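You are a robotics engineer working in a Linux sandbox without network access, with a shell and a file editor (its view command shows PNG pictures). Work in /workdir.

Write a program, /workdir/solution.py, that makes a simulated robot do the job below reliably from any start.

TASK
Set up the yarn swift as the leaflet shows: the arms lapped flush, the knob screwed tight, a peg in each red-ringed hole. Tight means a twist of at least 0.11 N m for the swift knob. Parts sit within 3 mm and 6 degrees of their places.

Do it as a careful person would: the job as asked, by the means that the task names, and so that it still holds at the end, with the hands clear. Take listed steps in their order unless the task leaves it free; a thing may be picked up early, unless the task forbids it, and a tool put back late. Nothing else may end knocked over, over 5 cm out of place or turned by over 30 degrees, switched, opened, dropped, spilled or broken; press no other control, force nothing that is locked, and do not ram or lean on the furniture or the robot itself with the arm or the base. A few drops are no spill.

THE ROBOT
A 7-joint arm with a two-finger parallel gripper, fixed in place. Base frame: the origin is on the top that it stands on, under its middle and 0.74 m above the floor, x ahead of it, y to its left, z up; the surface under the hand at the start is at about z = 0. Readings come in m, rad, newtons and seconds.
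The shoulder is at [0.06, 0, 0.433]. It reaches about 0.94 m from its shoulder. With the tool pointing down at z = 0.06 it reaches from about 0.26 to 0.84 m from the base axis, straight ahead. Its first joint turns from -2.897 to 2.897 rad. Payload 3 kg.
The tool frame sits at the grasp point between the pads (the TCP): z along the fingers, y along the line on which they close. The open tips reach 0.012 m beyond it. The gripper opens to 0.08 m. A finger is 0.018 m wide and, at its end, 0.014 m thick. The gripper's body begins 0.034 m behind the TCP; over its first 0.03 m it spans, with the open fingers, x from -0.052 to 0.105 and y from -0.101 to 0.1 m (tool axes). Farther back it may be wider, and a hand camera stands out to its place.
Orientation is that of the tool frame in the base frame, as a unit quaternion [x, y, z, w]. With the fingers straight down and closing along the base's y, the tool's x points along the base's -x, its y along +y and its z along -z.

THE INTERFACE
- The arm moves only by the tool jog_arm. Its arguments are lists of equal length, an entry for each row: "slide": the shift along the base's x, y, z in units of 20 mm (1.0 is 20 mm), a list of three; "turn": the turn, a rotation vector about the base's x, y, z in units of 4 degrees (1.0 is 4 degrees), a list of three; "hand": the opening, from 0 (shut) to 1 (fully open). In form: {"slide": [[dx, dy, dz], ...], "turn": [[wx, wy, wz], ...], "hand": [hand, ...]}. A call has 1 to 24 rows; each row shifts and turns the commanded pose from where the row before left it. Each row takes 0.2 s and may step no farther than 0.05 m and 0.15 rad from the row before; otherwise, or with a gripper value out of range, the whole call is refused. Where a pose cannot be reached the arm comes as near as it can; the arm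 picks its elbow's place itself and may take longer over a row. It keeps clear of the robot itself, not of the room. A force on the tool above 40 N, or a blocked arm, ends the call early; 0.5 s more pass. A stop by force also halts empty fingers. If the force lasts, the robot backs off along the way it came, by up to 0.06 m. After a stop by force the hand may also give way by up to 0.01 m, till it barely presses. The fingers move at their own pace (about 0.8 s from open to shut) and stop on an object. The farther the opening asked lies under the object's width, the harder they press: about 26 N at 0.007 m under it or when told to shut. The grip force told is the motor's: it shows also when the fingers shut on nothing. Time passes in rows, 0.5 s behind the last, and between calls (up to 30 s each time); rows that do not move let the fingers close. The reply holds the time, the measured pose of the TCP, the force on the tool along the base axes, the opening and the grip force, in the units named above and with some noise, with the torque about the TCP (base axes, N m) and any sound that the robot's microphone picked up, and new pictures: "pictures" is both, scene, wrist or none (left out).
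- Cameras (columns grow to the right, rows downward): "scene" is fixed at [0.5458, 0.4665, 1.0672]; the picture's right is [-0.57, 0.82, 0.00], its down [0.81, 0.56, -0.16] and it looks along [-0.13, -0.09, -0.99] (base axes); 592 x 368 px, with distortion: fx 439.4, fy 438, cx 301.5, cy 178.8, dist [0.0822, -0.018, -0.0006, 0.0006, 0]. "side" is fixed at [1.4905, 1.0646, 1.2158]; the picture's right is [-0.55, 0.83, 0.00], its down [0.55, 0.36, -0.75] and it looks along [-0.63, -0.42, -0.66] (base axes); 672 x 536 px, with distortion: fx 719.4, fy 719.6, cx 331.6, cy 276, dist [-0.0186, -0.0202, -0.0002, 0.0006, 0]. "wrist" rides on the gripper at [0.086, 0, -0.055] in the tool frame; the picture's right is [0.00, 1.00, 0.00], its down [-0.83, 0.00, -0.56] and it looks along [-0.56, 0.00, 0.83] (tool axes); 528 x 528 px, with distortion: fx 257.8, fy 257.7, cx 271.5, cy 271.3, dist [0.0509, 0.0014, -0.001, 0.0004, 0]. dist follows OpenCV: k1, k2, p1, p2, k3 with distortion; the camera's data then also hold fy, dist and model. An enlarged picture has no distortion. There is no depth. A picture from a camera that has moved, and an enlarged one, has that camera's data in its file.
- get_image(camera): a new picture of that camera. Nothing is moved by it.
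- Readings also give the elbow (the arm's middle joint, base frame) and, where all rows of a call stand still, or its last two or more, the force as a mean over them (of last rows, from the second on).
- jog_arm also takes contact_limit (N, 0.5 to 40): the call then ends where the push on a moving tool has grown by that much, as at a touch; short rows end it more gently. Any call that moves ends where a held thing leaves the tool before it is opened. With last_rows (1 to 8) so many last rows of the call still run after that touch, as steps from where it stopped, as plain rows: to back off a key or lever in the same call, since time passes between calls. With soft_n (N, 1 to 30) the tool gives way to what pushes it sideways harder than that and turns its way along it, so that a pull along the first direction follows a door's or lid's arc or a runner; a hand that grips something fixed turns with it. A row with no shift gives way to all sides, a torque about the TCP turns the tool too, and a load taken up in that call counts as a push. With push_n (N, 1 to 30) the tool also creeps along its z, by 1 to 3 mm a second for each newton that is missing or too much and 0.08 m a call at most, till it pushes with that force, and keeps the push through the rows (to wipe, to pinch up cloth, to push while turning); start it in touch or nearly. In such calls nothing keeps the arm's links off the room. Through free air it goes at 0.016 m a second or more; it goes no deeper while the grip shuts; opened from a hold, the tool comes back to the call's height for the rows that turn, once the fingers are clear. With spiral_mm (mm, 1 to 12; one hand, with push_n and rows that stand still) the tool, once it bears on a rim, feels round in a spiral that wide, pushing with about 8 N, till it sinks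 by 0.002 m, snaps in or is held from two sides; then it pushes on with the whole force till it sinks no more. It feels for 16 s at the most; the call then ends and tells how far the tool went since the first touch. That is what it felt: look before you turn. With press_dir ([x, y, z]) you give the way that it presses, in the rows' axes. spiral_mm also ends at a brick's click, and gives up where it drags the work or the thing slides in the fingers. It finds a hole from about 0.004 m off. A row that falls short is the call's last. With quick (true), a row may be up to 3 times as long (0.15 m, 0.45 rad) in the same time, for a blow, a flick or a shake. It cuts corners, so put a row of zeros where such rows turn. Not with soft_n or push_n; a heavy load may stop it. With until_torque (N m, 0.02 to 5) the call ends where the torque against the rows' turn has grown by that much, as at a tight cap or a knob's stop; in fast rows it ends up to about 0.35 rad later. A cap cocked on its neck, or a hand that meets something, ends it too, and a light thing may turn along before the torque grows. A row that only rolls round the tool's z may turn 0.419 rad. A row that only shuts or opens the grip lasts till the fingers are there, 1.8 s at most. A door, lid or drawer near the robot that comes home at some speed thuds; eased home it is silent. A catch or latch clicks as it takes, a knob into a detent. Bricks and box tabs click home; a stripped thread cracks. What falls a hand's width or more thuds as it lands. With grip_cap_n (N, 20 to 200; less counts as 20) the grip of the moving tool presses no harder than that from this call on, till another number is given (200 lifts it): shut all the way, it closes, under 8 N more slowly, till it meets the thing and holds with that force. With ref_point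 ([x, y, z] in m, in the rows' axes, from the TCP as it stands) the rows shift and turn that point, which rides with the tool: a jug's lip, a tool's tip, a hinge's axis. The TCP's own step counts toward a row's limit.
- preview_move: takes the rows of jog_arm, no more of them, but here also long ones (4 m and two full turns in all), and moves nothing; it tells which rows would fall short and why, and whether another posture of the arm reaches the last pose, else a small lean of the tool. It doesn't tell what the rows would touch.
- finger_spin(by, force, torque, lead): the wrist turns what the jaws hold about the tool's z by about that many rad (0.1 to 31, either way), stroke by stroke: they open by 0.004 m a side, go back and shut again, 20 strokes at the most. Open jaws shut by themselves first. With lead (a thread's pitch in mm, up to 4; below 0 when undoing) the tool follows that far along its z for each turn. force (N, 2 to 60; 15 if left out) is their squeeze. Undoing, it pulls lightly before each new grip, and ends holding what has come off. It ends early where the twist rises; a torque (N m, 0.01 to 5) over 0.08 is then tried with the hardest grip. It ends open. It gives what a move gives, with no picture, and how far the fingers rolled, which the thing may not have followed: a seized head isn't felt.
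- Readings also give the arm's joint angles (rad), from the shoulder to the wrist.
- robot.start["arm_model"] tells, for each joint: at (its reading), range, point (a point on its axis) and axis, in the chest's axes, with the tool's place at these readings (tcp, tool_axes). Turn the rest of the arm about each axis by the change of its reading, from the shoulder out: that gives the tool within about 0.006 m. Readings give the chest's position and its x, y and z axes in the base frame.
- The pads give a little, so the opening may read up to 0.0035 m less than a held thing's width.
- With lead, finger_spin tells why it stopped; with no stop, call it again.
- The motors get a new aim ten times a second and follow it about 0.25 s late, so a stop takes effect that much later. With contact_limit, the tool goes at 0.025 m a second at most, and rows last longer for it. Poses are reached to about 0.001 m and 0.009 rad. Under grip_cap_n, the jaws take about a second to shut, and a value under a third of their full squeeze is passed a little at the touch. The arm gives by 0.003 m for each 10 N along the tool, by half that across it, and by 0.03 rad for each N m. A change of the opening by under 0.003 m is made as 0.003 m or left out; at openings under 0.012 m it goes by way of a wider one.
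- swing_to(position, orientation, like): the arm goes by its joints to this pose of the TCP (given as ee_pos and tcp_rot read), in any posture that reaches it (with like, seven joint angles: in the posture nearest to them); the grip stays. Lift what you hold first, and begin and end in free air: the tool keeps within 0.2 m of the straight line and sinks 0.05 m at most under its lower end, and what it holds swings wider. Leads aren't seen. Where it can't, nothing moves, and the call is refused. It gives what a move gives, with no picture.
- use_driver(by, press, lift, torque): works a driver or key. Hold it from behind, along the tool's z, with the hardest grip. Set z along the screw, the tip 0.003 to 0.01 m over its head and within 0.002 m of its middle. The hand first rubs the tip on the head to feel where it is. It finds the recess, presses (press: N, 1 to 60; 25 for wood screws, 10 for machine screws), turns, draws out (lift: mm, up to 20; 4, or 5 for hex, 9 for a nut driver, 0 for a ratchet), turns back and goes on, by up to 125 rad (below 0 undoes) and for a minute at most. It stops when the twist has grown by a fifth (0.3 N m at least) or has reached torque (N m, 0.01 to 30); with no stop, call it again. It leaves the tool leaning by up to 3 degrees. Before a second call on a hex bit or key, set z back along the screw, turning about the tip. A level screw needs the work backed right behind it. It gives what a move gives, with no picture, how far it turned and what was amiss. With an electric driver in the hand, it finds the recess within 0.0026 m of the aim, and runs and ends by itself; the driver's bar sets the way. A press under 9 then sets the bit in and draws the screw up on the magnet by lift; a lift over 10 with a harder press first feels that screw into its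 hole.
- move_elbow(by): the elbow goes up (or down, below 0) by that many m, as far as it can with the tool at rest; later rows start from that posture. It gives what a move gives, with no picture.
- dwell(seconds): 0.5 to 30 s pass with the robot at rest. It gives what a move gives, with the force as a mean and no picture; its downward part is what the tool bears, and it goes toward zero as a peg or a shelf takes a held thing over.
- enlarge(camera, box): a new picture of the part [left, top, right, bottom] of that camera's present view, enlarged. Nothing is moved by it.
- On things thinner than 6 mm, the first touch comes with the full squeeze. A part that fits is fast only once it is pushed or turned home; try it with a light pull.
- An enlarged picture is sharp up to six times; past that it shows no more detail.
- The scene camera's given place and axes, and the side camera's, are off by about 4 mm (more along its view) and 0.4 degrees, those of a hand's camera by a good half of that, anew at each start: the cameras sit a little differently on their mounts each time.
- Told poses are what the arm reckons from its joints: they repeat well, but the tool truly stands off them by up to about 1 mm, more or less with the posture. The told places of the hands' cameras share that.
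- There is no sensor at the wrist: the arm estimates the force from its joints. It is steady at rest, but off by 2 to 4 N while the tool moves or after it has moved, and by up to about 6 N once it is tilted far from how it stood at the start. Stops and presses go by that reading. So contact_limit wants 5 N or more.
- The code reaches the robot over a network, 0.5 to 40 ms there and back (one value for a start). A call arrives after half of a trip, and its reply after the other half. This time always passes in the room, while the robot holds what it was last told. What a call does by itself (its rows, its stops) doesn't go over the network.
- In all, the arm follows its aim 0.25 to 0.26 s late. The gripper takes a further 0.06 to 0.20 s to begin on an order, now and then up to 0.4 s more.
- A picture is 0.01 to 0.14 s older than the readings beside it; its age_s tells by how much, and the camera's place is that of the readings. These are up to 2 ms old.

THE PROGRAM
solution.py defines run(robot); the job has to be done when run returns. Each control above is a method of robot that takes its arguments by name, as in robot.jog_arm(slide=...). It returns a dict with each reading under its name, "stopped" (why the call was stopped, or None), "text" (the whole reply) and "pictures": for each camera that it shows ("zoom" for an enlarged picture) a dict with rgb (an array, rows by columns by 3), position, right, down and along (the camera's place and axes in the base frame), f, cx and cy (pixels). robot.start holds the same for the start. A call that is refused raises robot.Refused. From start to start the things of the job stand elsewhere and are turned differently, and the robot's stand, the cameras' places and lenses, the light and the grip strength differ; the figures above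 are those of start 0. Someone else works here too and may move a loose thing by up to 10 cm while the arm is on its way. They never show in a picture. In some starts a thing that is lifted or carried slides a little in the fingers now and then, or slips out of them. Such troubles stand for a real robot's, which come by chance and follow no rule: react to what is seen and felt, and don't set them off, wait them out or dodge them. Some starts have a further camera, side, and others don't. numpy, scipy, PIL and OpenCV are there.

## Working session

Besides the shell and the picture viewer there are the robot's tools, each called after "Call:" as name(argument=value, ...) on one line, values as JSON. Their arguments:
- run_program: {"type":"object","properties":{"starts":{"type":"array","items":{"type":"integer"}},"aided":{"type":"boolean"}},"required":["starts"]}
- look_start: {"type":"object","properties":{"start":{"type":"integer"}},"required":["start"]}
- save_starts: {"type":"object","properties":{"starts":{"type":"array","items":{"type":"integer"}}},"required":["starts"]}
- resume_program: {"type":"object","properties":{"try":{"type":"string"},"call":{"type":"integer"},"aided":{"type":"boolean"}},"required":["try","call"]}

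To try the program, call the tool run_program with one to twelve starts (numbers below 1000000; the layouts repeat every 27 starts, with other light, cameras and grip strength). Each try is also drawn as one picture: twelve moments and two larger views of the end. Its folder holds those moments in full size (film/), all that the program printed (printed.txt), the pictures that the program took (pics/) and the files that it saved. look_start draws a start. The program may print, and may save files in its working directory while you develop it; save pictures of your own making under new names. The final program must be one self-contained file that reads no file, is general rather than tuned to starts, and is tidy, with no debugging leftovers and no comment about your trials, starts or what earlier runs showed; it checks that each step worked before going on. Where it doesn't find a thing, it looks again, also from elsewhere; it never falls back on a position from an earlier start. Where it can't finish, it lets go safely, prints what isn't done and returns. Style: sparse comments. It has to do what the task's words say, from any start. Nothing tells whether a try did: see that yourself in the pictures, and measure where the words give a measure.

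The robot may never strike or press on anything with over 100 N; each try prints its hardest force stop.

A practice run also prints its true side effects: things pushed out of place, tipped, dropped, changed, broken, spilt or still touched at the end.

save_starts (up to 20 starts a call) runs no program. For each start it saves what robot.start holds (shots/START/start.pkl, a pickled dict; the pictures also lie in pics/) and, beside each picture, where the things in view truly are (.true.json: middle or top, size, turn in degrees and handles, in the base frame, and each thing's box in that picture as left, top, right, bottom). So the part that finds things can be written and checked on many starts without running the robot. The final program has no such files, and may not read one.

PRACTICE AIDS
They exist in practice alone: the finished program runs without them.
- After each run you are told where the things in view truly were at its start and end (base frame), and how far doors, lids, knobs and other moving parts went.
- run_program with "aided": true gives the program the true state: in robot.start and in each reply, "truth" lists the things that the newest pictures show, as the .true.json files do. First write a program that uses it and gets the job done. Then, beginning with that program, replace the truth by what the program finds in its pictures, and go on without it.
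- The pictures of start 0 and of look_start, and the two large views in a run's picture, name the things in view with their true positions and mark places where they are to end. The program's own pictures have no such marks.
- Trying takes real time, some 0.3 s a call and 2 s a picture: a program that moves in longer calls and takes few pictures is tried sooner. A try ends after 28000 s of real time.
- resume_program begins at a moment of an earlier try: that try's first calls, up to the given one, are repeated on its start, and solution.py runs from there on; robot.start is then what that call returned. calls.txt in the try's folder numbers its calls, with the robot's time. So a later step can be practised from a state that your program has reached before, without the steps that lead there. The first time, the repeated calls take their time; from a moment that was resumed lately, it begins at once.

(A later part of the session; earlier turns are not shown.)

```bash
cd /workdir/dev; cat src/g_scout.py
```

```text
# ---------------------------------------------------------------- finding things

MIDDLE, HIGH = np.array([0.4, 0.0, 0.0]), 0.42
PARKS = poses_of(SHOULDER * FLAT + UP * HIGH + 0.4 * spin(UP, np.linspace(-1.5, 1.5, 7))[..., 0],
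                 np.linspace(-1.5, 1.5, 7), 0.0)
ON_TABLE = np.array([0.02, 0.02, 0, 0, 0, 0])


class Scout:
    """Moves about the table and keeps track of the parts."""

    def __init__(self, robot):
        self.hand = Hand(robot)
        self.bench = Bench(self.hand.chain)
        self.at = self.bench.at
        self.holding, self.held, self.built = None, None, ['foot']
        self.racked, self.spots = list(PEGS), None

    @property
    def load(self):
        return [(self.held, KINDS[self.holding].box)] if self.holding else []

    def travel(self, goal):
        """Go to a pose in free air, leaving room for the held part to slide or sag on the way."""
        sag = Frame((0, 0, 0.01), turn([0, -0.2 * (self.holding in ARMS), 0]))
        sagged = [(sag @ held, box) for held, box in self.load]
        up, across, down = self.bench.route(self.hand.pose, goal, max(self.hand.opening, self.hand.asked), self.load, sagged)
        if len(across) > 4:
            self.hand.follow(up)
            self.hand.swing(across)
            self.hand.follow(down)
        else:
            self.hand.follow(up, across, down)
        if length((self.hand.pose - goal)[:4]) > 0.004:
            self.hand.move(goal)

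    def hide_others(self, view, skip, level=0.0):
        """Hide what may stand in front of something that lies at this level."""
        bodies = [frame(KINDS[name].bulk) for name, frame in self.at.items() if name not in skip]
        if self.holding:
            bodies.append((self.hand.tool @ self.held)(KINDS[self.holding].bulk))
        for body in bodies:
            if body[:, 2].max() > level + 0.003:
                view.hide(body if body[:, 2].min() > level - 0.003 else body[body[:, 2] > level + 0.003],
                          int(np.clip(0.002 * view.zoom(body), 2, 30)))
        return view

    def spot(self, view, name, middle=MIDDLE, half=0.9):
        """Search a view for a part, and note its place."""
        self.hide_others(view, [name] + self.racked * (name == 'rack'))
        score, frame = search(view, KINDS[name].pattern, middle, half)[0]
        if score < (0.6 if name in ARMS else 0.72):
            return False
        self.at[name] = frame
        if name == 'rack':
            self.fill_rack(self.racked)
        return True

    def fill_rack(self, pegs):
        for name, x in zip(PEGS, RACK_SLOTS):
            if name in pegs:
                self.at[name] = self.at['rack'] @ Frame((x, 0, RACK_SEAT))

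    def clear_overview(self):
        """The scene camera's view, with what the robot hides filled in from other postures."""
        view = self.hand.overview()
        joints, masks = self.hand.chain.solve(PARKS)[0], []
        for posture in joints:
            blank = copy(view)
            blank.seen = view.whole
            self.hand.hide_robot(blank, posture)
            masks.append(blank.seen)
        for _ in range(2):
            gains = np.array([np.mean(mask * (1 - view.seen)) for mask in masks])
            if gains.max() < 0.004:
                break
            detour = abs(azimuth(PARKS) - azimuth(self.hand.pose))
            self.travel(PARKS[np.argmax(gains - 0.001 * detour)])
            other = self.hand.overview()
            fresh = other.seen > view.seen
            view.rgb[fresh], view.seen[fresh] = other.rgb[fresh], 1
        return view

    def survey(self):
        self.hand.follow([within_reach(raised(self.hand.pose, max(HIGH - self.hand.pose[2], 0)))])
        view = self.clear_overview()
        for least in (0.18, 0.35):
            score, frame = search(view, LEAFLET_PATTERN, MIDDLE, 0.95, 0.01)[0]
            if score > least:
                frame = fit([view], LEAFLET, frame, [0.02, 0.02, 0, 0, 0, 0.1], 0.025)[0]
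                self.bench.fixtures.append((frame(LEAFLET_BULK), 0.012))
                view.hide(frame(LEAFLET.solids[0][1]))
        names = ('foot', 'rack', *ARMS, 'ring', 'knob')
        missing = [name for name in names if not self.spot(view, name)]
        for name in missing:
            self.find(name)
        self.at.update(zip(ARMS, sorted((self.at[arm] for arm in ARMS), key=lambda arm: length(arm.p - self.at['foot'].p))))
        self.note_clutter(view)
        corners = np.vstack([frame(KINDS[name].bulk) for name, frame in self.at.items()])
        spots = grid(np.arange(-0.3, 0.9, 0.03), np.arange(-0.9, 0.9, 0.03), [0])
        self.spots = spots[Delaunay(corners[:, :2]).find_simplex(spots[:, :2]) >= 0]

    def note_clutter(self, view):
        """Anything else of wood or brass on the table counts as an obstacle."""
        count, cell = 95, 0.01
        table = ground_plan(view, view.colour('table'), MIDDLE, count, cell) > 0.5
        _, labels, sizes, _ = cv2.connectedComponentsWithStats(cv2.erode(np.uint8(table), np.ones((3, 3))))
        top = np.zeros(table.shape, np.uint8)
        cv2.fillConvexPoly(top, cv2.convexHull(cv2.findNonZero(np.uint8(labels == 1 + np.argmax(sizes[1:, 4])))), 1)
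        things = (ground_plan(view, view.colour('dark wood'), MIDDLE, count, cell, 0.02) > 0.5) & (top > 0)
        points = MIDDLE + np.c_[(np.argwhere(things) - count) * cell, np.zeros(things.sum())]
        points = points[self.bench.gap(points) > 0.03] if len(points) else points
        if len(points):
            self.bench.fixtures.append((np.vstack([points[::2] + UP * z for z in (0.02, 0.06, 0.095)]), 0.008))

    def vantage(self, point, height):
        yaws = np.arange(12) * np.pi / 6
        poses = within_reach(poses_of(point * FLAT + UP * height, yaws, 0.0))
        costs = self.bench.cost(poses, 0.08) + 0.3 * abs(poses[:, 3] - self.hand.pose[3])
        return poses[np.argmin(costs)] if costs.min() < BLOCKED else raised(poses[0], HIGH - height)

    def find(self, name):
        """Look for a part that is not where it was thought to be, from more and more places."""
        last = self.at.pop(name, None)
        if last:
            self.travel(self.vantage(last.p, 0.3))
            if self.spot(self.hand.look(), name, last.p, 0.2):
                return
        if self.spot(self.clear_overview(), name):
            return
        for radius, angle in [(0.45, a) for a in np.linspace(-1.5, 1.5, 6)] + [(0.7, a) for a in np.linspace(1.4, -1.4, 7)]:
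            point = SHOULDER * FLAT + radius * heading(angle)
            self.travel(self.vantage(point, HIGH))
            if self.spot(self.hand.look(), name, point, 0.4):
                return
        raise Trouble(f'the {name} is nowhere to be seen')

    def calibrate(self):
        """Find how the cameras sit on their mounts, from several looks at the foot."""
        for _ in range(3):
            foot = self.at['foot']
            yaws = azimuth(foot.p) + np.linspace(-1.7, 3.2, 13)
            low = within_reach(poses_of(foot.p + UP * 0.115, yaws, 0.0))
            costs = self.bench.cost(low, 0.08, ['foot'])
            first = np.argmin(costs[:-8] + costs[4:-4] + costs[8:])
            order = [first, first + 4, first + 8][::1 if self.hand.pose[3] < low[first + 4, 3] else -1]
            views = []
            for k, lift in zip(np.repeat(order, 2), (0.13, 0, 0, 0.13, 0.13, 0)):
                self.travel(within_reach(raised(low[k], lift)))
                views.append(self.hide_others(self.hand.look(), ['foot']))
            frame, quality, shift = fit(views, FOOT, foot, ON_TABLE, 0.025, camera_slack=[0.003] * 3 + [0.005] * 3)
            if quality > 0.6:
                self.hand.wrist_shift = shift
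                if length(frame.p - foot.p) < 0.025:
                    self.shift_scene(frame.p - foot.p)
                self.at['foot'] = frame
                return
            self.find('foot')
        raise Trouble('the foot cannot be measured')

    def shift_scene(self, offset):
        self.hand.scene_shift = self.hand.scene_shift + offset
        self.at.update({name: Frame(offset) @ frame for name, frame in self.at.items()})
        self.bench.fixtures[2:] = [(cloud + offset, margin) for cloud, margin in self.bench.fixtures[2:]]

    def locate(self, name):
        """Measure a loose part from just above it. Returns whether it is there."""
        if name in ARMS:
            return self.locate_arm(name)
        if name in PEGS:
            return self.locate_rack(name)
        guess = self.at[name]
        view = self.hide_others(self.hand.zoom(guess.p + UP * 0.01, 0.1 if name == 'foot' else 0.045), [name])
        frame, quality, _ = fit([view], KINDS[name].shape, guess, ON_TABLE, 0.015)
        if quality > 0.55:
            self.at[name] = frame
        return quality > 0.55

    def locate_arm(self, name):
        """Measure an arm; if its notch shows it to be the other one, swap the two."""
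        wide = self.hide_others(self.hand.look(), [name])
        guess = fit([wide], KINDS[name].shape, self.at[name], [0.01, 0.02, 0, 0, 0, 0.1], 0.015, self.at[name].R)[0]
        close = self.hide_others(self.hand.zoom(guess.p + UP * 0.014, 0.03), [name])
        for seen in ARMS:
            starts = [guess @ Frame((along, 0, 0)) for along in np.linspace(-0.015, 0.015, 21)]
            starts.sort(key=lambda start: -close.match(HUBS[seen], start, 0.001))
            frames = [fit([wide, close], KINDS[seen].shape, start, [0.005, 0.002, 0, 0, 0, 0.02], 0.002, guess.R)[0]
                      for start in starts[:2]]
            frame = max(frames, key=lambda frame: close.match(HUBS[seen], frame))
            if close.match(HUBS[seen], frame) > 0.6:
                break
        else:
            return False
        if seen != name:
            if seen in self.built:
                raise Trouble(f'the {name} lies the wrong way up')
            self.at[name] = self.at[seen]
        self.at[seen] = frame
        return True

    def locate_rack(self, name):
        racked = self.racked
        shape = Shape([(colour, points + [x, 0, RACK_SEAT]) for peg, x in zip(PEGS, RACK_SLOTS) if peg in racked
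                       for colour, points in SEATED_PEG.solids])
        view = self.hide_others(self.hand.zoom(self.at[name].p + UP * 0.06, 0.075), ['rack', *racked], 0.03)
        rack, quality, _ = max((fit([view], shape, self.at['rack'] @ Frame(shift), [0.01, 0.01, 0, 0, 0, 0.05], 0.008)
                                for shift in grid([0, -0.008, 0.008], [0, -0.008, 0.008], [0])), key=lambda result: result[1])
        if quality < 0.5:
            return False
        self.at['rack'] = rack
        self.fill_rack(racked)
        return True

    def measure_held(self):
        """How the part lies in the fingers now; it can slide and pivot between the pads."""
        kind, peg = KINDS[self.holding], self.holding in PEGS
        part = tool_frame(self.hand.pose) @ self.held
        views = [self.hand.zoom(part(UP * z), 0.035) for z in ((0.02, 0.08) if peg else [kind.middle])]
        if self.holding in ARMS:
            views.append(self.hand.look())
        tool, best = self.hand.tool, (0, None)
        pitches = np.arange(-8, 6) * 0.15 if self.holding in ARMS else np.arange(-3, 4) * 0.1
        for sink, pitch in sorted(product((0, 0.005, 0.01), pitches), key=lambda slide: slide[0] + 0.03 * abs(slide[1])):
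            guess = Frame(-UP * sink) @ tool @ Frame(R=turn([0, pitch, 0])) @ self.held
            frame = fit(views, kind.shape, guess, [0.003, 0.0007, 0.003, 0.004, 0.06, 0.006], 0.005, tool.R)[0]
            quality = np.mean([view.match(kind.shape, frame) for view in views])
            if quality > best[0]:
                best = quality, tool.inverse() @ frame
            if quality > 0.8:
                break
        if best[0] > 0.55:
            self.held = best[1]
        return best[0] > 0.55

    def measure_foot(self):
        view = self.hide_others(self.hand.look(), ['foot'])
        frame, quality, _ = fit([view], FOOT, self.at['foot'], ON_TABLE, 0.012)
        if quality > 0.5:
            self.move_swift(frame.p)
        return quality > 0.5

    def move_swift(self, point):
        offset = Frame(point - self.at['foot'].p)
        self.at.update({name: offset @ self.at[name] for name in self.built})

    def measure_cross(self, name, focus=None, turns=(0,)):
        """Measure how a mounted arm has turned and dipped on the spindle."""
        old = self.at[name]
        views = [self.hand.look()]
        if focus is not None:
            views.append(self.hand.zoom(old(focus), 0.04))
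        for view in views:
            self.hide_others(view, [name], CROSS_TOP - 0.005)
        frame, quality, _ = max((fit(views, KINDS[name].shape, old @ upright((0, 0, 0), yaw),
                                     [0.0007, 0.0007, 0.0007, 0.03, 0.05, 0.1], 0.012, old.R) for yaw in turns),
                                key=lambda result: result[1])
        if quality > 0.55:
            change = frame @ old.inverse()
            self.at.update({part: change @ self.at[part] for part in self.built if part in ARMS + PEGS})
        return quality > 0.55

    def find_swift(self):
        """Look for the foot and what is on it again, after it has been shifted or spun."""
        for _ in range(3):
            self.travel(self.vantage(self.at['foot'].p, 0.26))
            if self.measure_foot():
                if 'lower arm' not in self.built or self.measure_cross('lower arm', turns=np.arange(-8, 9) * 0.1):
                    return
            places = {name: self.at.pop(name) for name in self.built}
            self.at['foot'] = places['foot']
            self.find('foot')
            point = self.at['foot'].p
            self.at.update(places)
            self.move_swift(point)
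        raise Trouble('the swift cannot be measured')
```

```bash
cd /workdir/dev; cat src/h_job.py; cat dbg.py build.py snap.py st.py sub.py
```

```text
# ---------------------------------------------------------------- the job

class Job(Scout):
    """The steps of the leaflet."""

    def __init__(self, robot):
        super().__init__(robot)
        self.angle = 0.0

    def cross_bulk(self, angle):
        hub = self.at['foot'].p + UP * ARM_SEAT
        return np.vstack([upright(hub, angle + quarter)(ARM_BULK) for quarter in (0, np.pi / 2)])

    def nominal(self, name):
        """How a part lies in the fingers after an upright grasp."""
        frame = Frame(MIDDLE)
        return tool_frame(grasps(KINDS[name], frame, [0.0])[0]).inverse() @ frame

    def plan_cross(self):
        """Choose the cross's turn that leaves most room for all later steps."""
        hub, arm, peg = self.at['foot'].p + UP * ARM_SEAT, self.nominal(ARMS[0]), self.nominal(PEGS[0])
        plans = []
        for angle in np.arange(12) * np.pi / 24:
            total = 0
            for seat in (upright(hub, angle), upright(hub, angle + np.pi / 2)):
                total += self.bench.approach_cost(placings(KINDS[ARMS[0]], arm, seat), 0.05,
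                                                  ['foot', 'ring', *ARMS], [(arm, KINDS[ARMS[0]].box)]).min()
                for x in (-PEG_RADIUS, PEG_RADIUS):
                    poses = placings(KINDS[PEGS[0]], peg, seat @ Frame((x, 0, 0.003)))[::3]
                    total += min(self.bench.approach_cost(poses, 0.035, ['foot', 'ring', *ARMS]).min(), 40)
            total += crowding(self.bench.gap(self.cross_bulk(angle), ['foot', 'ring', *ARMS]).min() / 3)
            plans.append((total + min(self.knob_cost(angle), 15), angle))
        self.angle = min(plans)[1]

    def knob_cost(self, angle):
        """The cost of grasping the knob once the cross is on."""
        self.bench.fixtures.append((self.cross_bulk(angle), 0.004))
        poses = grasps(KINDS['knob'], self.at['knob'])[::2]
        cost = self.bench.approach_cost(poses, 0.055, ['knob', 'ring', *ARMS]).min()
        self.bench.fixtures.pop()
        return cost

    def pick(self, name):
        kind = KINDS[name]
        for _ in range(8):
            costs = self.bench.grasp_costs(name)
            poses = grasps(kind, self.at[name])
            choice = np.argmin(costs + 0.2 * abs(poses[:, 3] - self.hand.pose[3]))
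            if costs[choice] < BLOCKED:
                if self.grasp(name, choice):
                    return
            elif name in ARMS:
                self.drag(name)
            else:
                raise Trouble(f'there is no room to grasp the {name}')
        raise Trouble(f'the {name} could not be grasped')

    def grasp(self, name, choice):
        """Come down on a part, measuring it on the way. Returns whether it is now held."""
        kind = KINDS[name]
        self.hand.asked = kind.width + SPARE_OPENING
        pose = grasps(kind, self.at[name])[choice]
        for height in (HOVER, 0.045 if name in PEGS else 0.03):
            if height == HOVER:
                self.travel(within_reach(raised(pose, height)))
            else:
                self.hand.move(raised(pose, height))
            if not self.locate(name):
                self.find('rack' if name in PEGS else name)
                return False
            pose, planned = grasps(kind, self.at[name])[choice], pose
            if length((pose - planned) * [1, 1, 1, 0.1, 0]) > 0.012:
                return False
        self.hand.move(raised(pose, height), within=0.001)
        if not self.hand.feel(pose, 10):
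            self.hand.grip(0.0)
            if abs(self.hand.opening - kind.width + 0.001) < 0.0025:
                self.hand.width, self.holding = self.hand.opening, name
                self.held = tool_frame(self.hand.pose).inverse() @ self.at.pop(name)
                self.held.p[1] = 0
                self.racked = [peg for peg in self.racked if peg != name]
            else:
                self.hand.grip(kind.width + SPARE_OPENING)
        self.hand.follow([raised(pose, height)], step=0.012)
        return self.holding is not None

    def drag(self, name):
        """Draw an arm that lies beyond grasping nearer, with the shut fingers pressed on it."""
        def touch():
            frame = self.at[name]
            inward = frame.R[:, 1] * np.sign(frame.R[:, 1] @ (SHOULDER - frame.p))
            pose = poses_of(frame.p + UP * 0.018 + 0.004 * inward, bearing(inward), 0.55)
            pose[:3] -= tool_axes(pose) @ [-0.009, 0, 0.012]
            return pose

        self.hand.asked = 0.04
        start = touch()
        self.travel(within_reach(raised(start, HOVER)))
        if not self.locate(name):
            return self.find(name)
        pose, frame = touch(), self.at[name]
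        if length(pose[:3] - start[:3]) > 0.012:
            return None
        excess = max(length((frame.p - SHOULDER) * FLAT) - 0.735, 0.02)
        pulls = [-heading(azimuth(frame.p) + aside) * excess / np.cos(aside) for aside in (0, 0.3, -0.3, 0.6, -0.6)]
        pull = min(pulls, key=lambda pull: 20 * length(pull) + crowding(self.bench.gap(frame(ARM_BULK) + pull, [name]).min())
                   + self.bench.cost((pose + np.r_[pull, 0, 0])[None], 0.0, [name])[0])
        self.hand.grip(0.0)
        self.hand.move(raised(pose, 0.012), within=0.001)
        if self.hand.feel(raised(pose, -0.005), 5):
            pressed = raised(self.hand.pose, -0.0015)
            self.hand.follow([pressed], [pressed + np.r_[pull, 0, 0]], step=0.005)
            self.at[name] = Frame(pull) @ frame
        self.hand.follow([raised(self.hand.pose, 0.04)])
        return None

    def release(self, seat):
        name, kind = self.holding, KINDS[self.holding]
        self.holding, self.at[name] = None, seat
        self.hand.grip(kind.width + SPARE_OPENING)
        self.hand.follow([raised(self.hand.pose, 0.045)])

    def put_down(self):
        """Set the held part on a free spot of the table, where it is easy to grasp."""
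        name, kind = self.holding, KINDS[self.holding]
        self.bench.fixtures.append((self.cross_bulk(self.angle), 0.01))
        spots = self.spots[self.bench.gap(self.spots) > 0.05]
        spots = spots[np.argsort(abs(length((spots - SHOULDER) * FLAT) - 0.55) + length(spots - self.hand.pose[:3]))][:40]
        seats = [upright(spot, yaw) for spot in spots for yaw in np.arange(8) * np.pi / 4]
        poses = np.array([placings(kind, self.held, seat)[0] for seat in seats])
        costs = self.bench.approach_cost(poses, kind.width + SPARE_OPENING, load=self.load)
        costs += self.bench.approach_cost(np.array([grasps(kind, seat, [0.0])[0] for seat in seats]), 0.06)
        self.bench.fixtures.pop()
        choice = np.argmin(costs + 5 * length(poses[:, :3] - self.hand.pose[:3]))
        self.travel(raised(poses[choice], 0.03))
        self.hand.feel(raised(poses[choice], -0.003), 6)
        self.release(seats[choice])

    def insert(self, seat, measure, depth, play):
        """Lower the held part by `depth` onto its seat, aiming by the wrist camera.

        Returns False where the way that it is held leaves no room for that.
        """
        name, kind = self.holding, KINDS[self.holding]
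        skip = [part for part in self.built if part not in PEGS]
        lift = 0.02 if name in ARMS else 0.0
        for _ in range(8):
            poses = placings(kind, self.held, seat())
            costs = self.bench.approach_cost(poses, kind.width + SPARE_OPENING, skip, self.load, depth)
            if name in PEGS:
                costs += 3 * abs(np.sin(poses[:, 3] - bearing(seat().R[:, 0])))
            choice = np.argmin(costs + 0.2 * abs(poses[:, 3] - self.hand.pose[3]))
            if costs[choice] >= BLOCKED or not -0.5 < poses[choice, 4] < 0.8:
                return False
            self.travel(within_reach(raised(poses[choice], depth + 0.014 + lift)))
            self.measure_held()
            if lift or abs(placings(kind, self.held, seat())[choice, 4] - poses[choice, 4]) > 0.1:
                lift = 0.0
                continue
            if not measure():
                self.find_swift()
                continue
            pose = placings(kind, self.held, seat())[choice]
            if length((pose - poses[choice]) * [1, 1, 1, 0.1, 0.1]) > 0.012:
                continue
            self.hand.move(raised(pose, depth + 0.004), step=0.01, within=0.0004)
            for force in (6, 8):
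                self.hand.feel(raised(pose, -0.004), force)
                if self.hand.pose[2] - pose[2] < play:
                    return True
            self.hand.follow([raised(pose, depth + 0.014)], step=0.01)
        raise Trouble(f'the {name} would not go on')

    def mount(self, name, seat, measure, depth, play=0.003):
        """Fetch a part and seat it, until it is seen to be in its place."""
        for _ in range(5):
            try:
                self.pick(name)
                if not self.insert(seat, measure, depth, play):
                    self.put_down()
                    continue
                if name == 'knob':
                    self.tighten()
                self.release(self.on_spindle(KNOB_SEAT) if name == 'knob' else seat())
                if self.confirm(name):
                    self.built.append(name)
                    return
                raise Trouble('not confirmed')
            except Dropped:
                self.holding = None
                self.hand.look()
                self.hand.overview()
                self.travel(raised(self.hand.pose, 0.1))
                self.hand.look()
                raise
        raise Trouble(f'the {name} could not be fitted')

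    def confirm(self, name):
        """Whether the part that was just let go sits on its seat."""
        self.hand.follow([within_reach(raised(self.hand.pose, 0.03))])
        seat, peg = self.at[name], name in PEGS
        shape = SEATED_PEG if peg else KINDS[name].shape
        views = [self.hand.zoom(seat.p + UP * (0.05 if peg else 0.01), 0.06)]
        if name in ARMS:
            views.append(self.hand.look())
        for view in views:
            self.hide_others(view, [name], seat.p[2] + (0.025 if peg else 0.004))
        frame, quality, _ = fit(views, shape, seat, [0.0007, 0.0007, 0.005, 0.03, 0.03, 0.03], 0.006)
        return quality > 0.5 and length(frame.p - seat.p) < (0.005 if peg else 0.003) and frame.R[2, 2] > np.cos(0.1)

    def tighten(self):
        """Screw the knob home, from a square grasp on the spindle's axis."""
        kind, pose = KINDS['knob'], self.hand.pose
        square = np.r_[self.at['foot'].p + UP * (THREAD_START + kind.height), pose[3], 0]
        self.hand.width, self.holding = 0.0, None
        if length((pose - square) * [1, 1, 0.5, 0, 0.06]) > 0.002:
            self.hand.grip(kind.width + SPARE_OPENING)
            self.hand.move(square, step=0.008, within=0.0005)
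        self.holding, rolled = 'knob', 0.0
        for _ in range(4):
            reply = self.hand.robot.finger_spin(by=25, force=15, torque=KNOB_TORQUE, lead=THREAD_PITCH_MM)
            self.hand.note(reply, touch=True)
            if 'torque asked for' in (reply['stopped'] or ''):
                return
        raise Trouble('the knob does not come tight')

    def on_spindle(self, height, yaw=0.0):
        return upright(self.at['foot'].p + UP * height, yaw)

    def fit_ring(self):
        self.mount('ring', lambda: self.on_spindle(RING_SEAT), self.measure_foot, SPINDLE_TOP - RING_SEAT, 0.004)

    def lay_lower_arm(self):
        self.spot(self.hand.overview(), 'rack', self.at['rack'].p, 0.12)
        self.plan_cross()
        if self.knob_cost(self.angle) > 25:
            self.pick('knob')
            self.put_down()
        self.mount('lower arm', lambda: self.on_spindle(ARM_SEAT, self.angle), self.measure_foot, SPINDLE_TOP - ARM_SEAT)

    def lay_upper_arm(self):
        self.mount('upper arm', lambda: self.on_spindle(ARM_SEAT, bearing(self.at['lower arm'].R[:, 1])),
                   lambda: self.measure_foot() and self.measure_cross('lower arm'), SPINDLE_TOP - ARM_SEAT)

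    def screw_knob(self):
        self.mount('knob', lambda: self.on_spindle(THREAD_START), self.measure_foot, SPINDLE_TOP - THREAD_START)

    def set_peg(self, arm, x):
        def seat():
            return upright(self.at[arm]((x, 0, 0.018)) * FLAT + UP * (CROSS_TOP - TENON), bearing(self.at[arm].R[:, 0]))

        name = min((peg for peg in PEGS if peg not in self.built), key=lambda peg: self.bench.grasp_costs(peg).min())
        self.mount(name, seat, lambda: self.measure_cross(arm, (x, 0, 0.018)), TENON + 0.004)

    def work(self):
        self.survey()
        self.calibrate()
        self.fit_ring()
        self.lay_lower_arm()
        self.lay_upper_arm()
        self.screw_knob()
        for arm, x in product(ARMS, (-PEG_RADIUS, PEG_RADIUS)):
            self.set_peg(arm, x)
        self.travel(self.vantage(self.at['foot'].p, 0.35))


def run(robot):
    Job(robot).work()


# ---- dev harness
import pickle as _pk, os as _os, time as _time, traceback as _tb, functools as _ft
np.set_printoptions(precision=4, suppress=True, linewidth=200)
class _Rec:
    def __init__(s, robot):
        s.r=robot; s.start=robot.start; s.Refused=robot.Refused; s.n=0; s.f=open('log.pkl','wb'); s.put('start',{},robot.start); s.truth={}; s.t=0
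    def put(s,name,kw,r):
        r=dict(r); r['pictures']={k:dict(v,rgb=cv2.imencode('.png',v['rgb'])[1]) for k,v in (r.get('pictures') or {}).items()}
        _pk.dump((name,kw,r),s.f); s.f.flush()
    def __getattr__(s,name):
        def call(**kw):
            r=getattr(s.r,name)(**kw); s.n+=1; s.put(name,kw,r); _note(s,name,kw,r); return r
        return call
def _note(s,name,kw,r):
    s.t=r.get('t',s.t)
    for t in r.get('truth') or []:
        o=s.truth.get(t['name'])
        if o and t['centre'][2]<.045 and t['name'] in('thrust ring','swift knob','swift foot') and length(np.subtract(o[0]['centre'],t['centre']))>.003 and o[0]['centre'][2]<.045: print(f'   #{s.n} MOVED',t['name'],o[0]['centre'],t['centre'])
    for n in set(t['name'] for t in r.get('truth') or []): s.truth[n]=[t for t in r['truth'] if t['name']==n]
    odd=[l for l in r['text'].split('\n') if 'reach' in l]
    if r.get('stopped') or odd or name=='finger_spin': print(f'   #{s.n} t{s.t} {name}',r.get('ee_pos'),'F',r.get('wrist_force'),'op',r.get('opening'),str(r.get('stopped'))[:90],[o[:120] for o in odd],r.get('fingers rolled',''),r.get('joint angles') if odd else '')
_R=[None]; _D=[0]
_print=print
def print(*a):
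    if type(_R[0]).__name__=='Replay': _print(*a)
    else:
        with open('log.txt','a') as f: _print(*a,file=f)
def _fr(f): return f'{np.round(f.p*1000,1)} y{np.degrees(bearing(f.R[:,0])):.1f} t{np.round(np.degrees(f.R[:2,2]),1)}'
def _trace(cls,name,after=None):
    old=getattr(cls,name)
    @_ft.wraps(old)
    def new(self,*a,**k):
        args=[x for x in a if isinstance(x,(str,float,int))]
        if not after: print(' '*_D[0]+f'> {name}{args} #{_R[0].n} t{_R[0].t}')
        _D[0]+=1
        try: r=old(self,*a,**k)
        finally: _D[0]-=1
        if after: print(' '*_D[0]+f'{name}{args} #{_R[0].n} ->',r if isinstance(r,(bool,np.bool_,float)) else '',after(self,*a))
        return r
    setattr(cls,name,new)
_fit=fit; _Q=[]; _F=[0]
def fit(views,shape,guess,*a,**k):
    r=_fit(views,shape,guess,*a,**k); _Q.append(round(float(r[1]),2))
    _F[0]=r[0]
    if 'HOOK' in globals(): HOOK(views,shape,guess,r)
    return r
def _q():
    q=list(_Q); _Q.clear(); return f'q{q}'
def _near(f,key):
    T=[t for n,l in _R[0].truth.items() if key.split()[-1] in n or key.split()[0] in n for t in l if 'lantern' not in n]
    if not T: return ''
    t=min(T,key=lambda t:length((np.array(t['centre'])-f.p)[:2])); return f" truth {t['centre']} y{t['yaw']} t{t['tilt']}"
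def _at(s,n): return (_fr(s.at[n])+_near(s.at[n],n) if n in s.at else 'none')+' '+_q()
for _n in ('survey','calibrate','pick','drag','put_down','insert','find','find_swift','tighten','release','fit_ring','lay_lower_arm','lay_upper_arm','screw_knob','set_peg'):
    if hasattr(Job,_n): _trace(Job,_n)
_trace(Job,'survey',lambda s:''.join(f'\n    {n} {_fr(f)}' for n,f in s.at.items())+f'\n    fixtures {[(len(c),np.round(c.mean(0),2)) for c,m in s.bench.fixtures[2:]]} '+_q())
_trace(Job,'calibrate',lambda s:f'{s.hand.wrist_shift.p*1000} {Rotation.from_matrix(s.hand.wrist_shift.R).as_rotvec()} scene {s.hand.scene_shift*1000} '+_at(s,'foot'))
_trace(Job,'plan_cross',lambda s:f'{np.degrees(s.angle):.0f} knob {s.knob_cost(s.angle):.1f}')
_trace(Job,'locate',lambda s,n:_at(s,n)+f' pose {s.hand.pose} q3 {s.hand.state["joint angles"][2]}')
_trace(Job,'measure_held',lambda s:f'{np.round(s.held.p*1000,1)} up {np.round(np.degrees(s.held.R[:2,2]),1)} '+_q()+f' pose {s.hand.pose} q3 {s.hand.state["joint angles"][2]}')
_trace(Job,'measure_foot',lambda s:_at(s,'foot'))
_trace(Job,'measure_cross',lambda s,n,*a:_at(s,n))
_trace(Job,'confirm',lambda s,n:_at(s,n)+' fit '+_fr(_F[0]))
_run=run
def run(robot):
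    _R[0]=robot if type(robot).__name__=='Replay' else _Rec(robot); t0=_time.process_time()
    try: _run(_R[0])
    except Exception as e:
        print(_tb.format_exc()[-700:]); _print(repr(e))
        for c in ('wrist','scene'): _R[0].get_image(camera=c)
        print([(t['name'],t['centre'],t['tilt']) for l in _R[0].truth.values() for t in l if 'lantern' not in t['name']])
    print('calls',_R[0].n,'t',_R[0].t,'cpu',round(_time.process_time()-t0))
import glob,sys
src=''.join(open(f).read() for f in sorted(glob.glob('/workdir/dev/src/*.py'))).rstrip('\n')+'\n'
def load():
    g={}; open('/tmp/sol.py','w').write(src); exec(compile(src,'/tmp/sol.py','exec'),g); return g
if __name__=='__main__':
    extra=''.join(open('/workdir/dev/'+a).read() for a in sys.argv[1:])
    open('/workdir/solution.py','w').write(src+extra); print(src.count('\n'),'lines')
"""snap(run, n): Job of the current code, with the state that the run's own code had after call n (at next call)"""
import rp,pickle,os,io,contextlib,numpy as np,build
G=build.load(); globals().update(G)
np.set_printoptions(precision=3,suppress=True,linewidth=190)
def state(run,n):
    p=f'/tmp/snap_{run}_{n}.pkl'
    if not os.path.exists(p):
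        O=rp.load(run); R=rp.Replay(run,O,n); jobs=[]; init=O['Job'].__init__
        def new(s,r): init(s,r); jobs.append(s)
        O['Job'].__init__=new; O['print']=lambda *a:0
        with contextlib.redirect_stdout(io.StringIO()):
            try: O['run'](R)
            except rp.End: pass
        j=jobs[0]; fr=lambda f:f and (f.p,f.R)
        pickle.dump(dict(start=R.start,at={k:fr(f) for k,f in j.at.items()},fix=j.bench.fixtures[2:],held=fr(j.held),holding=j.holding,built=j.built,angle=j.angle,spots=j.spots,state={k:v for k,v in j.hand.state.items() if k!='pictures'},shift=fr(j.hand.wrist_shift),scene=j.hand.scene_shift,tone=j.hand.tone,truth=R.truth),open(p,'wb'))
    return pickle.load(open(p,'rb'))
class Rb:
    def __init__(s,start): s.start=start
def snap(run,n):
    S=state(run,n); j=Job(Rb(S['start'])); j.at.update({k:Frame(*f) for k,f in S['at'].items()}); j.bench.fixtures+=S['fix']; j.held=S['held'] and Frame(*S['held'])
    j.holding,j.built,j.angle,j.spots,j.hand.state,j.hand.wrist_shift,j.hand.scene_shift,j.hand.tone=S['holding'],S['built'],S['angle'],S['spots'],S['state'],Frame(*S['shift']),S['scene'],S['tone']
    j.racked=[p for p in PEGS if p in j.at and p not in j.built]; j.truth=S['truth']; return j
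def why(j,pose,opening,skip):
    b=j.bench; out=[f'spare {b.chain.solve(pose[None])[1][0]:.2f}']; f=tool_frame(pose); boxes=HAND_BOXES+finger_boxes(opening)
    names=['stand','base']+[f'fix{k}' for k in range(len(b.fixtures)-2)]+[n for n in b.at if n not in skip]
    for n,(c,m) in zip(names,b.obstacles(skip)):
        l=f.inverse()(c); g=[length(l-np.clip(l,*x)).min()-m for x in boxes]
        if min(g)<.012: out.append(f'{n}:box{np.argmin(g)} {min(g)*1000:.0f}')
    return ' '.join(out)
import sys,glob,re
for a in sys.argv[1:]:
  for d in sorted(glob.glob(f'/workdir/runs/{a}*')):
    try: T=open(d+'/log.txt').read().split('\n')
    except Exception: continue
    o=[]; cur=''
    for l in T:
        m=re.search(r"> (pick|find|find_swift|drag|put_down|recover|flip|topple|turn_cross)\[(.*?)\] #(\d+)",l)
        if m and m[1]=='pick': cur=m[2].strip("'"); first=None; o.append(f'|{cur}#{m[3]}')
        elif m: o.append(f"{m[1]}({m[2].strip(chr(39))})#{m[3]}")
        m=re.search(r"measure_held\[\] #(\d+) -> (\w+) \[(.*?)\] up \[(.*?)\] q\[(.*?)\]",l)
        if m:
            n=len(m[5].split(','))
            if n>1 or m[2]=='False': o.append(f'SLID#{m[1]}{"" if m[2]=="True" else "!"}[{" ".join(m[3].split())};{m[4].split()[0]}]')
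        m=re.search(r"#(\d+) MOVED (.*?) \[.*\] \[(.*)\]",l)
        if m and float(m[3].split(',')[2])<(.02 if 'foot' not in m[2] else 1): o.append(f'MOVED({m[2]})#{m[1]}')
        m=re.search(r"#(\d+) t\S+ (\w+) (\[.*?\]).*left the tool",l)
        if m: o.append(f'DROP#{m[1]}{m[3]}')
        m=re.search(r"(locate|measure_foot|measure_cross|confirm)\[.*?\] #(\d+) -> False",l)
        if m: o.append(f'no-{m[1]}#{m[2]}')
        if 'out of reach' in l or 'cannot reach' in l: o.append('REACH'+l.split()[0])
        if l.startswith('<run_path>') or re.match(r'\w*Error',l) or l.startswith('calls') or l.startswith('Not done'): o.append(l.replace('<run_path>.',''))
    print(d.split('/')[-1],' '.join(o)[:900])
def sub(p,a,b,n=1):
    p='/workdir/dev/src/'+p; s=open(p).read(); assert s.count(a)==n,(p,a,s.count(a)); open(p,'w').write(s.replace(a,b))
def between(p,a,b,new):
    p='/workdir/dev/src/'+p; s=open(p).read(); assert s.count(a)==1,(p,a,s.count(a)); i=s.index(a); j=s.index(b,i+len(a)) if b else len(s); open(p,'w').write(s[:i]+new+s[j:])
```

```bash
cd /workdir/dev; cat rp.py; python3 st.py 017 018; ls /workdir /workdir/shots; nproc; free -g
```

```text
"""replay: rp.py RUN [call numbers to draw...] ; draws last fit made after each given call"""
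import sys,pickle,glob,os,numpy as np,cv2,importlib
sys.path.insert(0,'/workdir/dev')
def readlog(run):
    f=open(glob.glob(f'/workdir/runs/{run}*/log.pkl')[0],'rb'); L=[]
    while True:
        try: L.append(pickle.load(f))
        except Exception: return L
def dec(r): return dict(r,pictures={k:dict(v,rgb=cv2.imdecode(v['rgb'],1)) for k,v in r['pictures'].items()})
class End(BaseException): pass
class Replay:
    class Refused(Exception): pass
    def __init__(s,run,G,stop=None): s.L=readlog(run); s.start=dec(s.L[0][2]); s.n=0; s.t=0; s.truth={}; s.G=G; s.stop=stop
    def __getattr__(s,name):
        def call(**kw):
            s.n+=1
            if s.n>=len(s.L) or (s.stop and s.n>s.stop) or s.L[s.n][0]!=name: print('replay ends at',s.n,name); raise End()
            r=dec(s.L[s.n][2]); s.G['_note'](s,name,kw,r); return r
        return call
def load(run=None):
    import build
    src=open(glob.glob(f'/workdir/runs/{run}*/solution.py')[0]).read() if run else build.src+open('/workdir/dev/dbg.py').read()
    open('/tmp/sol_rp.py','w').write(src); G={}; exec(compile(src,'/tmp/sol_rp.py','exec'),G); return G
def draw(G,v,shape,frame,size=528,tag=''):
    sc=size/v.rgb.shape[0]
    im=cv2.resize(np.uint8(255*(v.rgb[:,:,::-1]/255)**.7*(0.7+0.3*v.seen[...,None])),None,fx=sc,fy=sc,interpolation=cv2.INTER_CUBIC)
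    for c,P,n in v.outline(shape,frame):
        u=v.project(frame(P)); q,ok=v.edges(frame(P),n,c,.001)
        for a,b,o in zip(u,q,ok):
            good=o and np.linalg.norm(a-b)<max(1,.0003*v.zoom(frame(P)))
            cv2.circle(im,tuple(((a+.5)*sc*16-8).astype(int)),16,(0,255,0) if good else (0,0,255),-1,cv2.LINE_AA,4)
    cv2.putText(im,tag,(4,16),0,.5,(0,255,255),1); return im[:,:size] if im.shape[1]>=size else np.pad(im,((0,0),(0,size-im.shape[1]),(0,0)))
def grid(ims,out='/workdir/view/r.png',cols=3):
    ims=list(ims); cols=min(cols,len(ims))
    while len(ims)%cols: ims.append(ims[0]*0)
    cv2.imwrite(out,np.vstack([np.hstack(ims[k:k+cols]) for k in range(0,len(ims),cols)]))
if __name__=='__main__':
    run=sys.argv[1]; own=os.environ.get('OWN'); want=[int(a) for a in sys.argv[2:]]; G=load(run if own else None); R=Replay(run,G,max(want) if want else None); got={}
    def hook(views,shape,guess,r):
        if R.n in want and (R.n not in got or r[1]>=got[R.n][0]): got[R.n]=(r[1],[draw(G,v,shape,r[0],int(os.environ.get('S',440)),f'#{R.n} q{r[1]:.2f}') for v in views])
    G['HOOK']=hook
    try: G['run'](R)
    except End: pass
    if got: grid([i for k in sorted(got) for i in got[k][1]],cols=4)
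017_start1 |ring#38 |lower arm#74 |upper arm#115 DROP#133[0.3073, -0.2221, 0.2597] Dropped: a part slipped out of the fingers calls 141 t 167.4 cpu 13
017_start2 find(rack)#10 |ring#70 |lower arm#104 |upper arm#147 drag(upper arm)#147 |knob#204 |peg 1#242 |peg 2#278 |peg 3#314 |peg 4#351 calls 391 t 621.1 cpu 25
017_start3 MOVED(swift foot)#19 find(foot)#41 |ring#76 |lower arm#113 |upper arm#156 |knob#201 |peg 1#237 no-locate#246 find(peg 1)#246 AttributeError: 'NoneType' object has no attribute 'terms' calls 251 t 447.4 cpu 19
017_start4 |ring#39 |lower arm#75 |upper arm#117 drag(upper arm)#117 no-locate#140 find(upper arm)#140 drag(upper arm)#143 |knob#203 MOVED(swift knob)#210 no-locate#212 find(knob)#212 Trouble: there is no room to grasp the knob calls 218 t 265.8 cpu 18
017_start6 |ring#41 |lower arm#74 |upper arm#117 |knob#161 |peg 1#199 |peg 4#234 |peg 2#269 |peg 3#305 calls 344 t 557.4 cpu 24
017_start8 Trouble: there is no free way for the arm calls 11 t 9.0 cpu 3
018_start10 |ring#33 |knob#64 Trouble: there is no room to grasp the knob calls 66 t 74.5 cpu 6
018_start11 find(upper arm)#10 Trouble: the upper arm is nowhere to be seen calls 112 t 119.8 cpu 7
018_start12 |ring#41 |lower arm#76 |upper arm#116 |knob#161 |peg 1#200 |peg 2#234 |peg 3#269 |peg 4#304 calls 346 t 549.5 cpu 27
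018_start13 MOVED(swift foot)#10 find(foot)#32 |ring#61 Trouble: the arm was stopped: stopped in row 5: the force on the tool passed its limit at 40 N (the readings are from after the stop); the commanded pose is now the measured one calls 71 t 85.9 cpu 5
018_start14 |ring#37 |lower arm#69 SLID#95[21.5 0.1 31.5;29.7] |upper arm#111 SLID#138[30. 0.1 21.7;12.4] |knob#156 MOVED(swift knob)#167 no-locate#169 find(knob)#169 |peg 1#214 put_down()#228 |peg 1#236 |peg 2#287 |peg 3#322 |peg 4#357 calls 398 t 623.1 cpu 34
018_start15 |ring#40 |lower arm#73 |upper arm#113 drag(upper arm)#113 |knob#172 |peg 4#209 |peg 3#244 |peg 2#279 |peg 1#317 calls 360 t 573.5 cpu 30
018_start16 |ring#40 |lower arm#74 |upper arm#118 drag(upper arm)#118 no-locate#140 find(upper arm)#140 |knob#188 |peg 1#222 |peg 2#261 |peg 3#296 |peg 4#333 calls 374 t 600.1 cpu 30
018_start17 find(ring)#7 |ring#67 |lower arm#100 |upper arm#143 |knob#187 |peg 1#239 |peg 2#273 |peg 3#308 |peg 4#345 calls 387 t 603.3 cpu 29
018_start8 |ring#43 MOVED(thrust ring)#50 no-locate#52 find(ring)#52 |knob#89 Trouble: there is no room to grasp the knob calls 91 t 107.5 cpu 8
018_start9 find(rack)#7 |ring#63 |lower arm#96 |upper arm#139 SLID#165[31. -0.1 23.5;6.9] |knob#182 |peg 1#224 |peg 2#275 |peg 3#310 DROP#326[0.3306, 0.1259, 0.1698] Dropped: a part slipped out of the fingers calls 334 t 535.1 cpu 30
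/workdir:
dev
pics
runs
shots
solution.py
start0
view

/workdir/shots:
0
1
10
11
12
13
14
15
16
17
18
19
2
20
21
22
23
24
25
26
27
28
29
3
30
31
32
33
34
35
36
37
38
39
4
5
6
8
9
2
               total        used        free      shared  buff/cache   available
Mem:               3           0           3           0           0           3
Swap:              0           0           0
```

View /workdir/start0/pics/000_side.png

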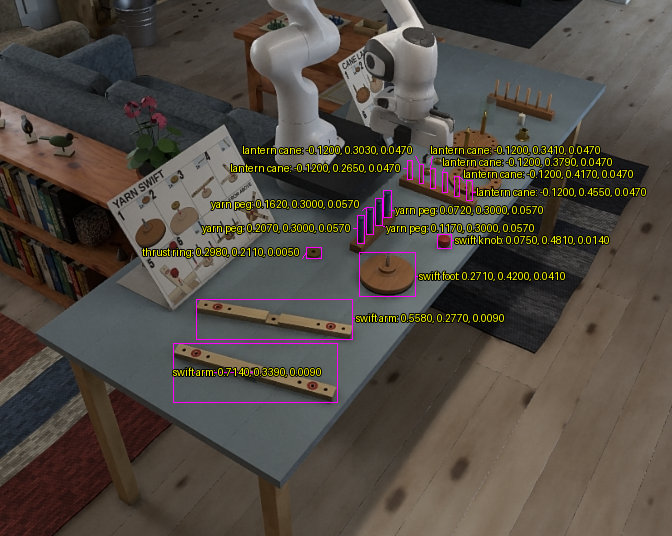

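```bash
cd /workdir/dev; cat > q.py <<'E'
import cv2,glob,numpy as np
ims=[]
for s in (8,10,11,13):
    f=glob.glob(f'/workdir/shots/{s}/pics/*scene.png')[0]; im=cv2.imread(f); im=cv2.resize(im,None,fx=1.5,fy=1.5,interpolation=cv2.INTER_CUBIC); im=np.uint8(255*(im/255)**.7); cv2.putText(im,str(s),(5,25),0,1,(0,255,255),2); ims.append(im)
cv2.imwrite('/workdir/view/r.png',np.vstack([np.hstack(ims[:2]),np.hstack(ims[2:])]))
E
python3 q.py; cat /workdir/shots/8/pics/*scene*.true.json | head -c 3000
```

```text
{"time_s": 0.0, "things": [{"name": "swift foot", "centre": [0.414, -0.325, 0.041], "size": [0.14, 0.14, 0.082], "yaw": 50.0, "tilt": 0, "foot_top_z": [0.0, 0.082], "box": [285, 177, 337, 229]}, {"name": "thrust ring", "centre": [0.222, -0.241, 0.005], "size": [0.04, 0.04, 0.009], "yaw": 48.0, "tilt": 0, "foot_top_z": [0.0, 0.009], "box": [278, 128, 293, 142]}, {"name": "swift arm", "centre": [0.331, -0.572, 0.009], "size": [0.38, 0.03, 0.018], "yaw": 17.0, "tilt": 0, "foot_top_z": [0.0, 0.018], "box": [157, 203, 287, 287]}, {"name": "swift arm", "centre": [0.317, -0.696, 0.009], "size": [0.38, 0.03, 0.018], "yaw": 175.0, "tilt": 180, "foot_top_z": [0.0, 0.018], "box": [134, 213, 231, 340]}, {"name": "yarn peg", "centre": [0.3, -0.107, 0.057], "size": [0.018, 0.018, 0.096], "yaw": 90.0, "tilt": 0, "foot_top_z": [0.009, 0.105], "box": [336, 106, 345, 124]}, {"name": "yarn peg", "centre": [0.3, -0.062, 0.057], "size": [0.018, 0.018, 0.096], "yaw": 90.0, "tilt": 0, "foot_top_z": [0.009, 0.105], "box": [347, 96, 357, 113]}, {"name": "yarn peg", "centre": [0.3, -0.017, 0.057], "size": [0.018, 0.018, 0.096], "yaw": 90.0, "tilt": 0, "foot_top_z": [0.009, 0.105], "box": [359, 85, 369, 103]}, {"name": "yarn peg", "centre": [0.3, 0.028, 0.057], "size": [0.018, 0.018, 0.096], "yaw":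 90.0, "tilt": 0, "foot_top_z": [0.009, 0.105], "box": [369, 74, 381, 92]}, {"name": "swift knob", "centre": [0.252, 0.082, 0.014], "size": [0.034, 0.034, 0.027], "yaw": -42.0, "tilt": 0, "foot_top_z": [0.0, 0.027], "box": [367, 61, 380, 75]}, {"name": "lantern cane", "centre": [0.455, 0.22, 0.047], "size": [0.009, 0.009, 0.082], "yaw": 90.0, "tilt": 0, "foot_top_z": [0.006, 0.088]}, {"name": "lantern cane", "centre": [0.417, 0.22, 0.047], "size": [0.009, 0.009, 0.082], "yaw": 90.0, "tilt": 0, "foot_top_z": [0.006, 0.088]}, {"name": "lantern cane", "centre": [0.379, 0.22, 0.047], "size": [0.009, 0.009, 0.082], "yaw": 90.0, "tilt": 0, "foot_top_z": [0.006, 0.088]}, {"name": "lantern cane", "centre": [0.303, 0.22, 0.047], "size": [0.009, 0.009, 0.082], "yaw": 90.0, "tilt": 0, "foot_top_z": [0.006, 0.088]}, {"name": "lantern cane", "centre": [0.265, 0.22, 0.047], "size": [0.009, 0.009, 0.082], "yaw": 90.0, "tilt": 0, "foot_top_z": [0.006, 0.088], "box": [409, 25, 417, 40]}, {"name": "lantern ring", "centre": [0.42, 0.35, 0.007], "size": [0.156, 0.156, 0.014], "yaw": 90.0, "tilt": 0, "foot_top_z": [0.0, 0.014]}, {"name": "knurled nut", "centre": [0.28, 0.31, 0.009], "size": [0.026, 0.026, 0.018], "yaw": 90.0, "tilt": 0, "foot_top_z": [0.0, 0.018]}]}
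```

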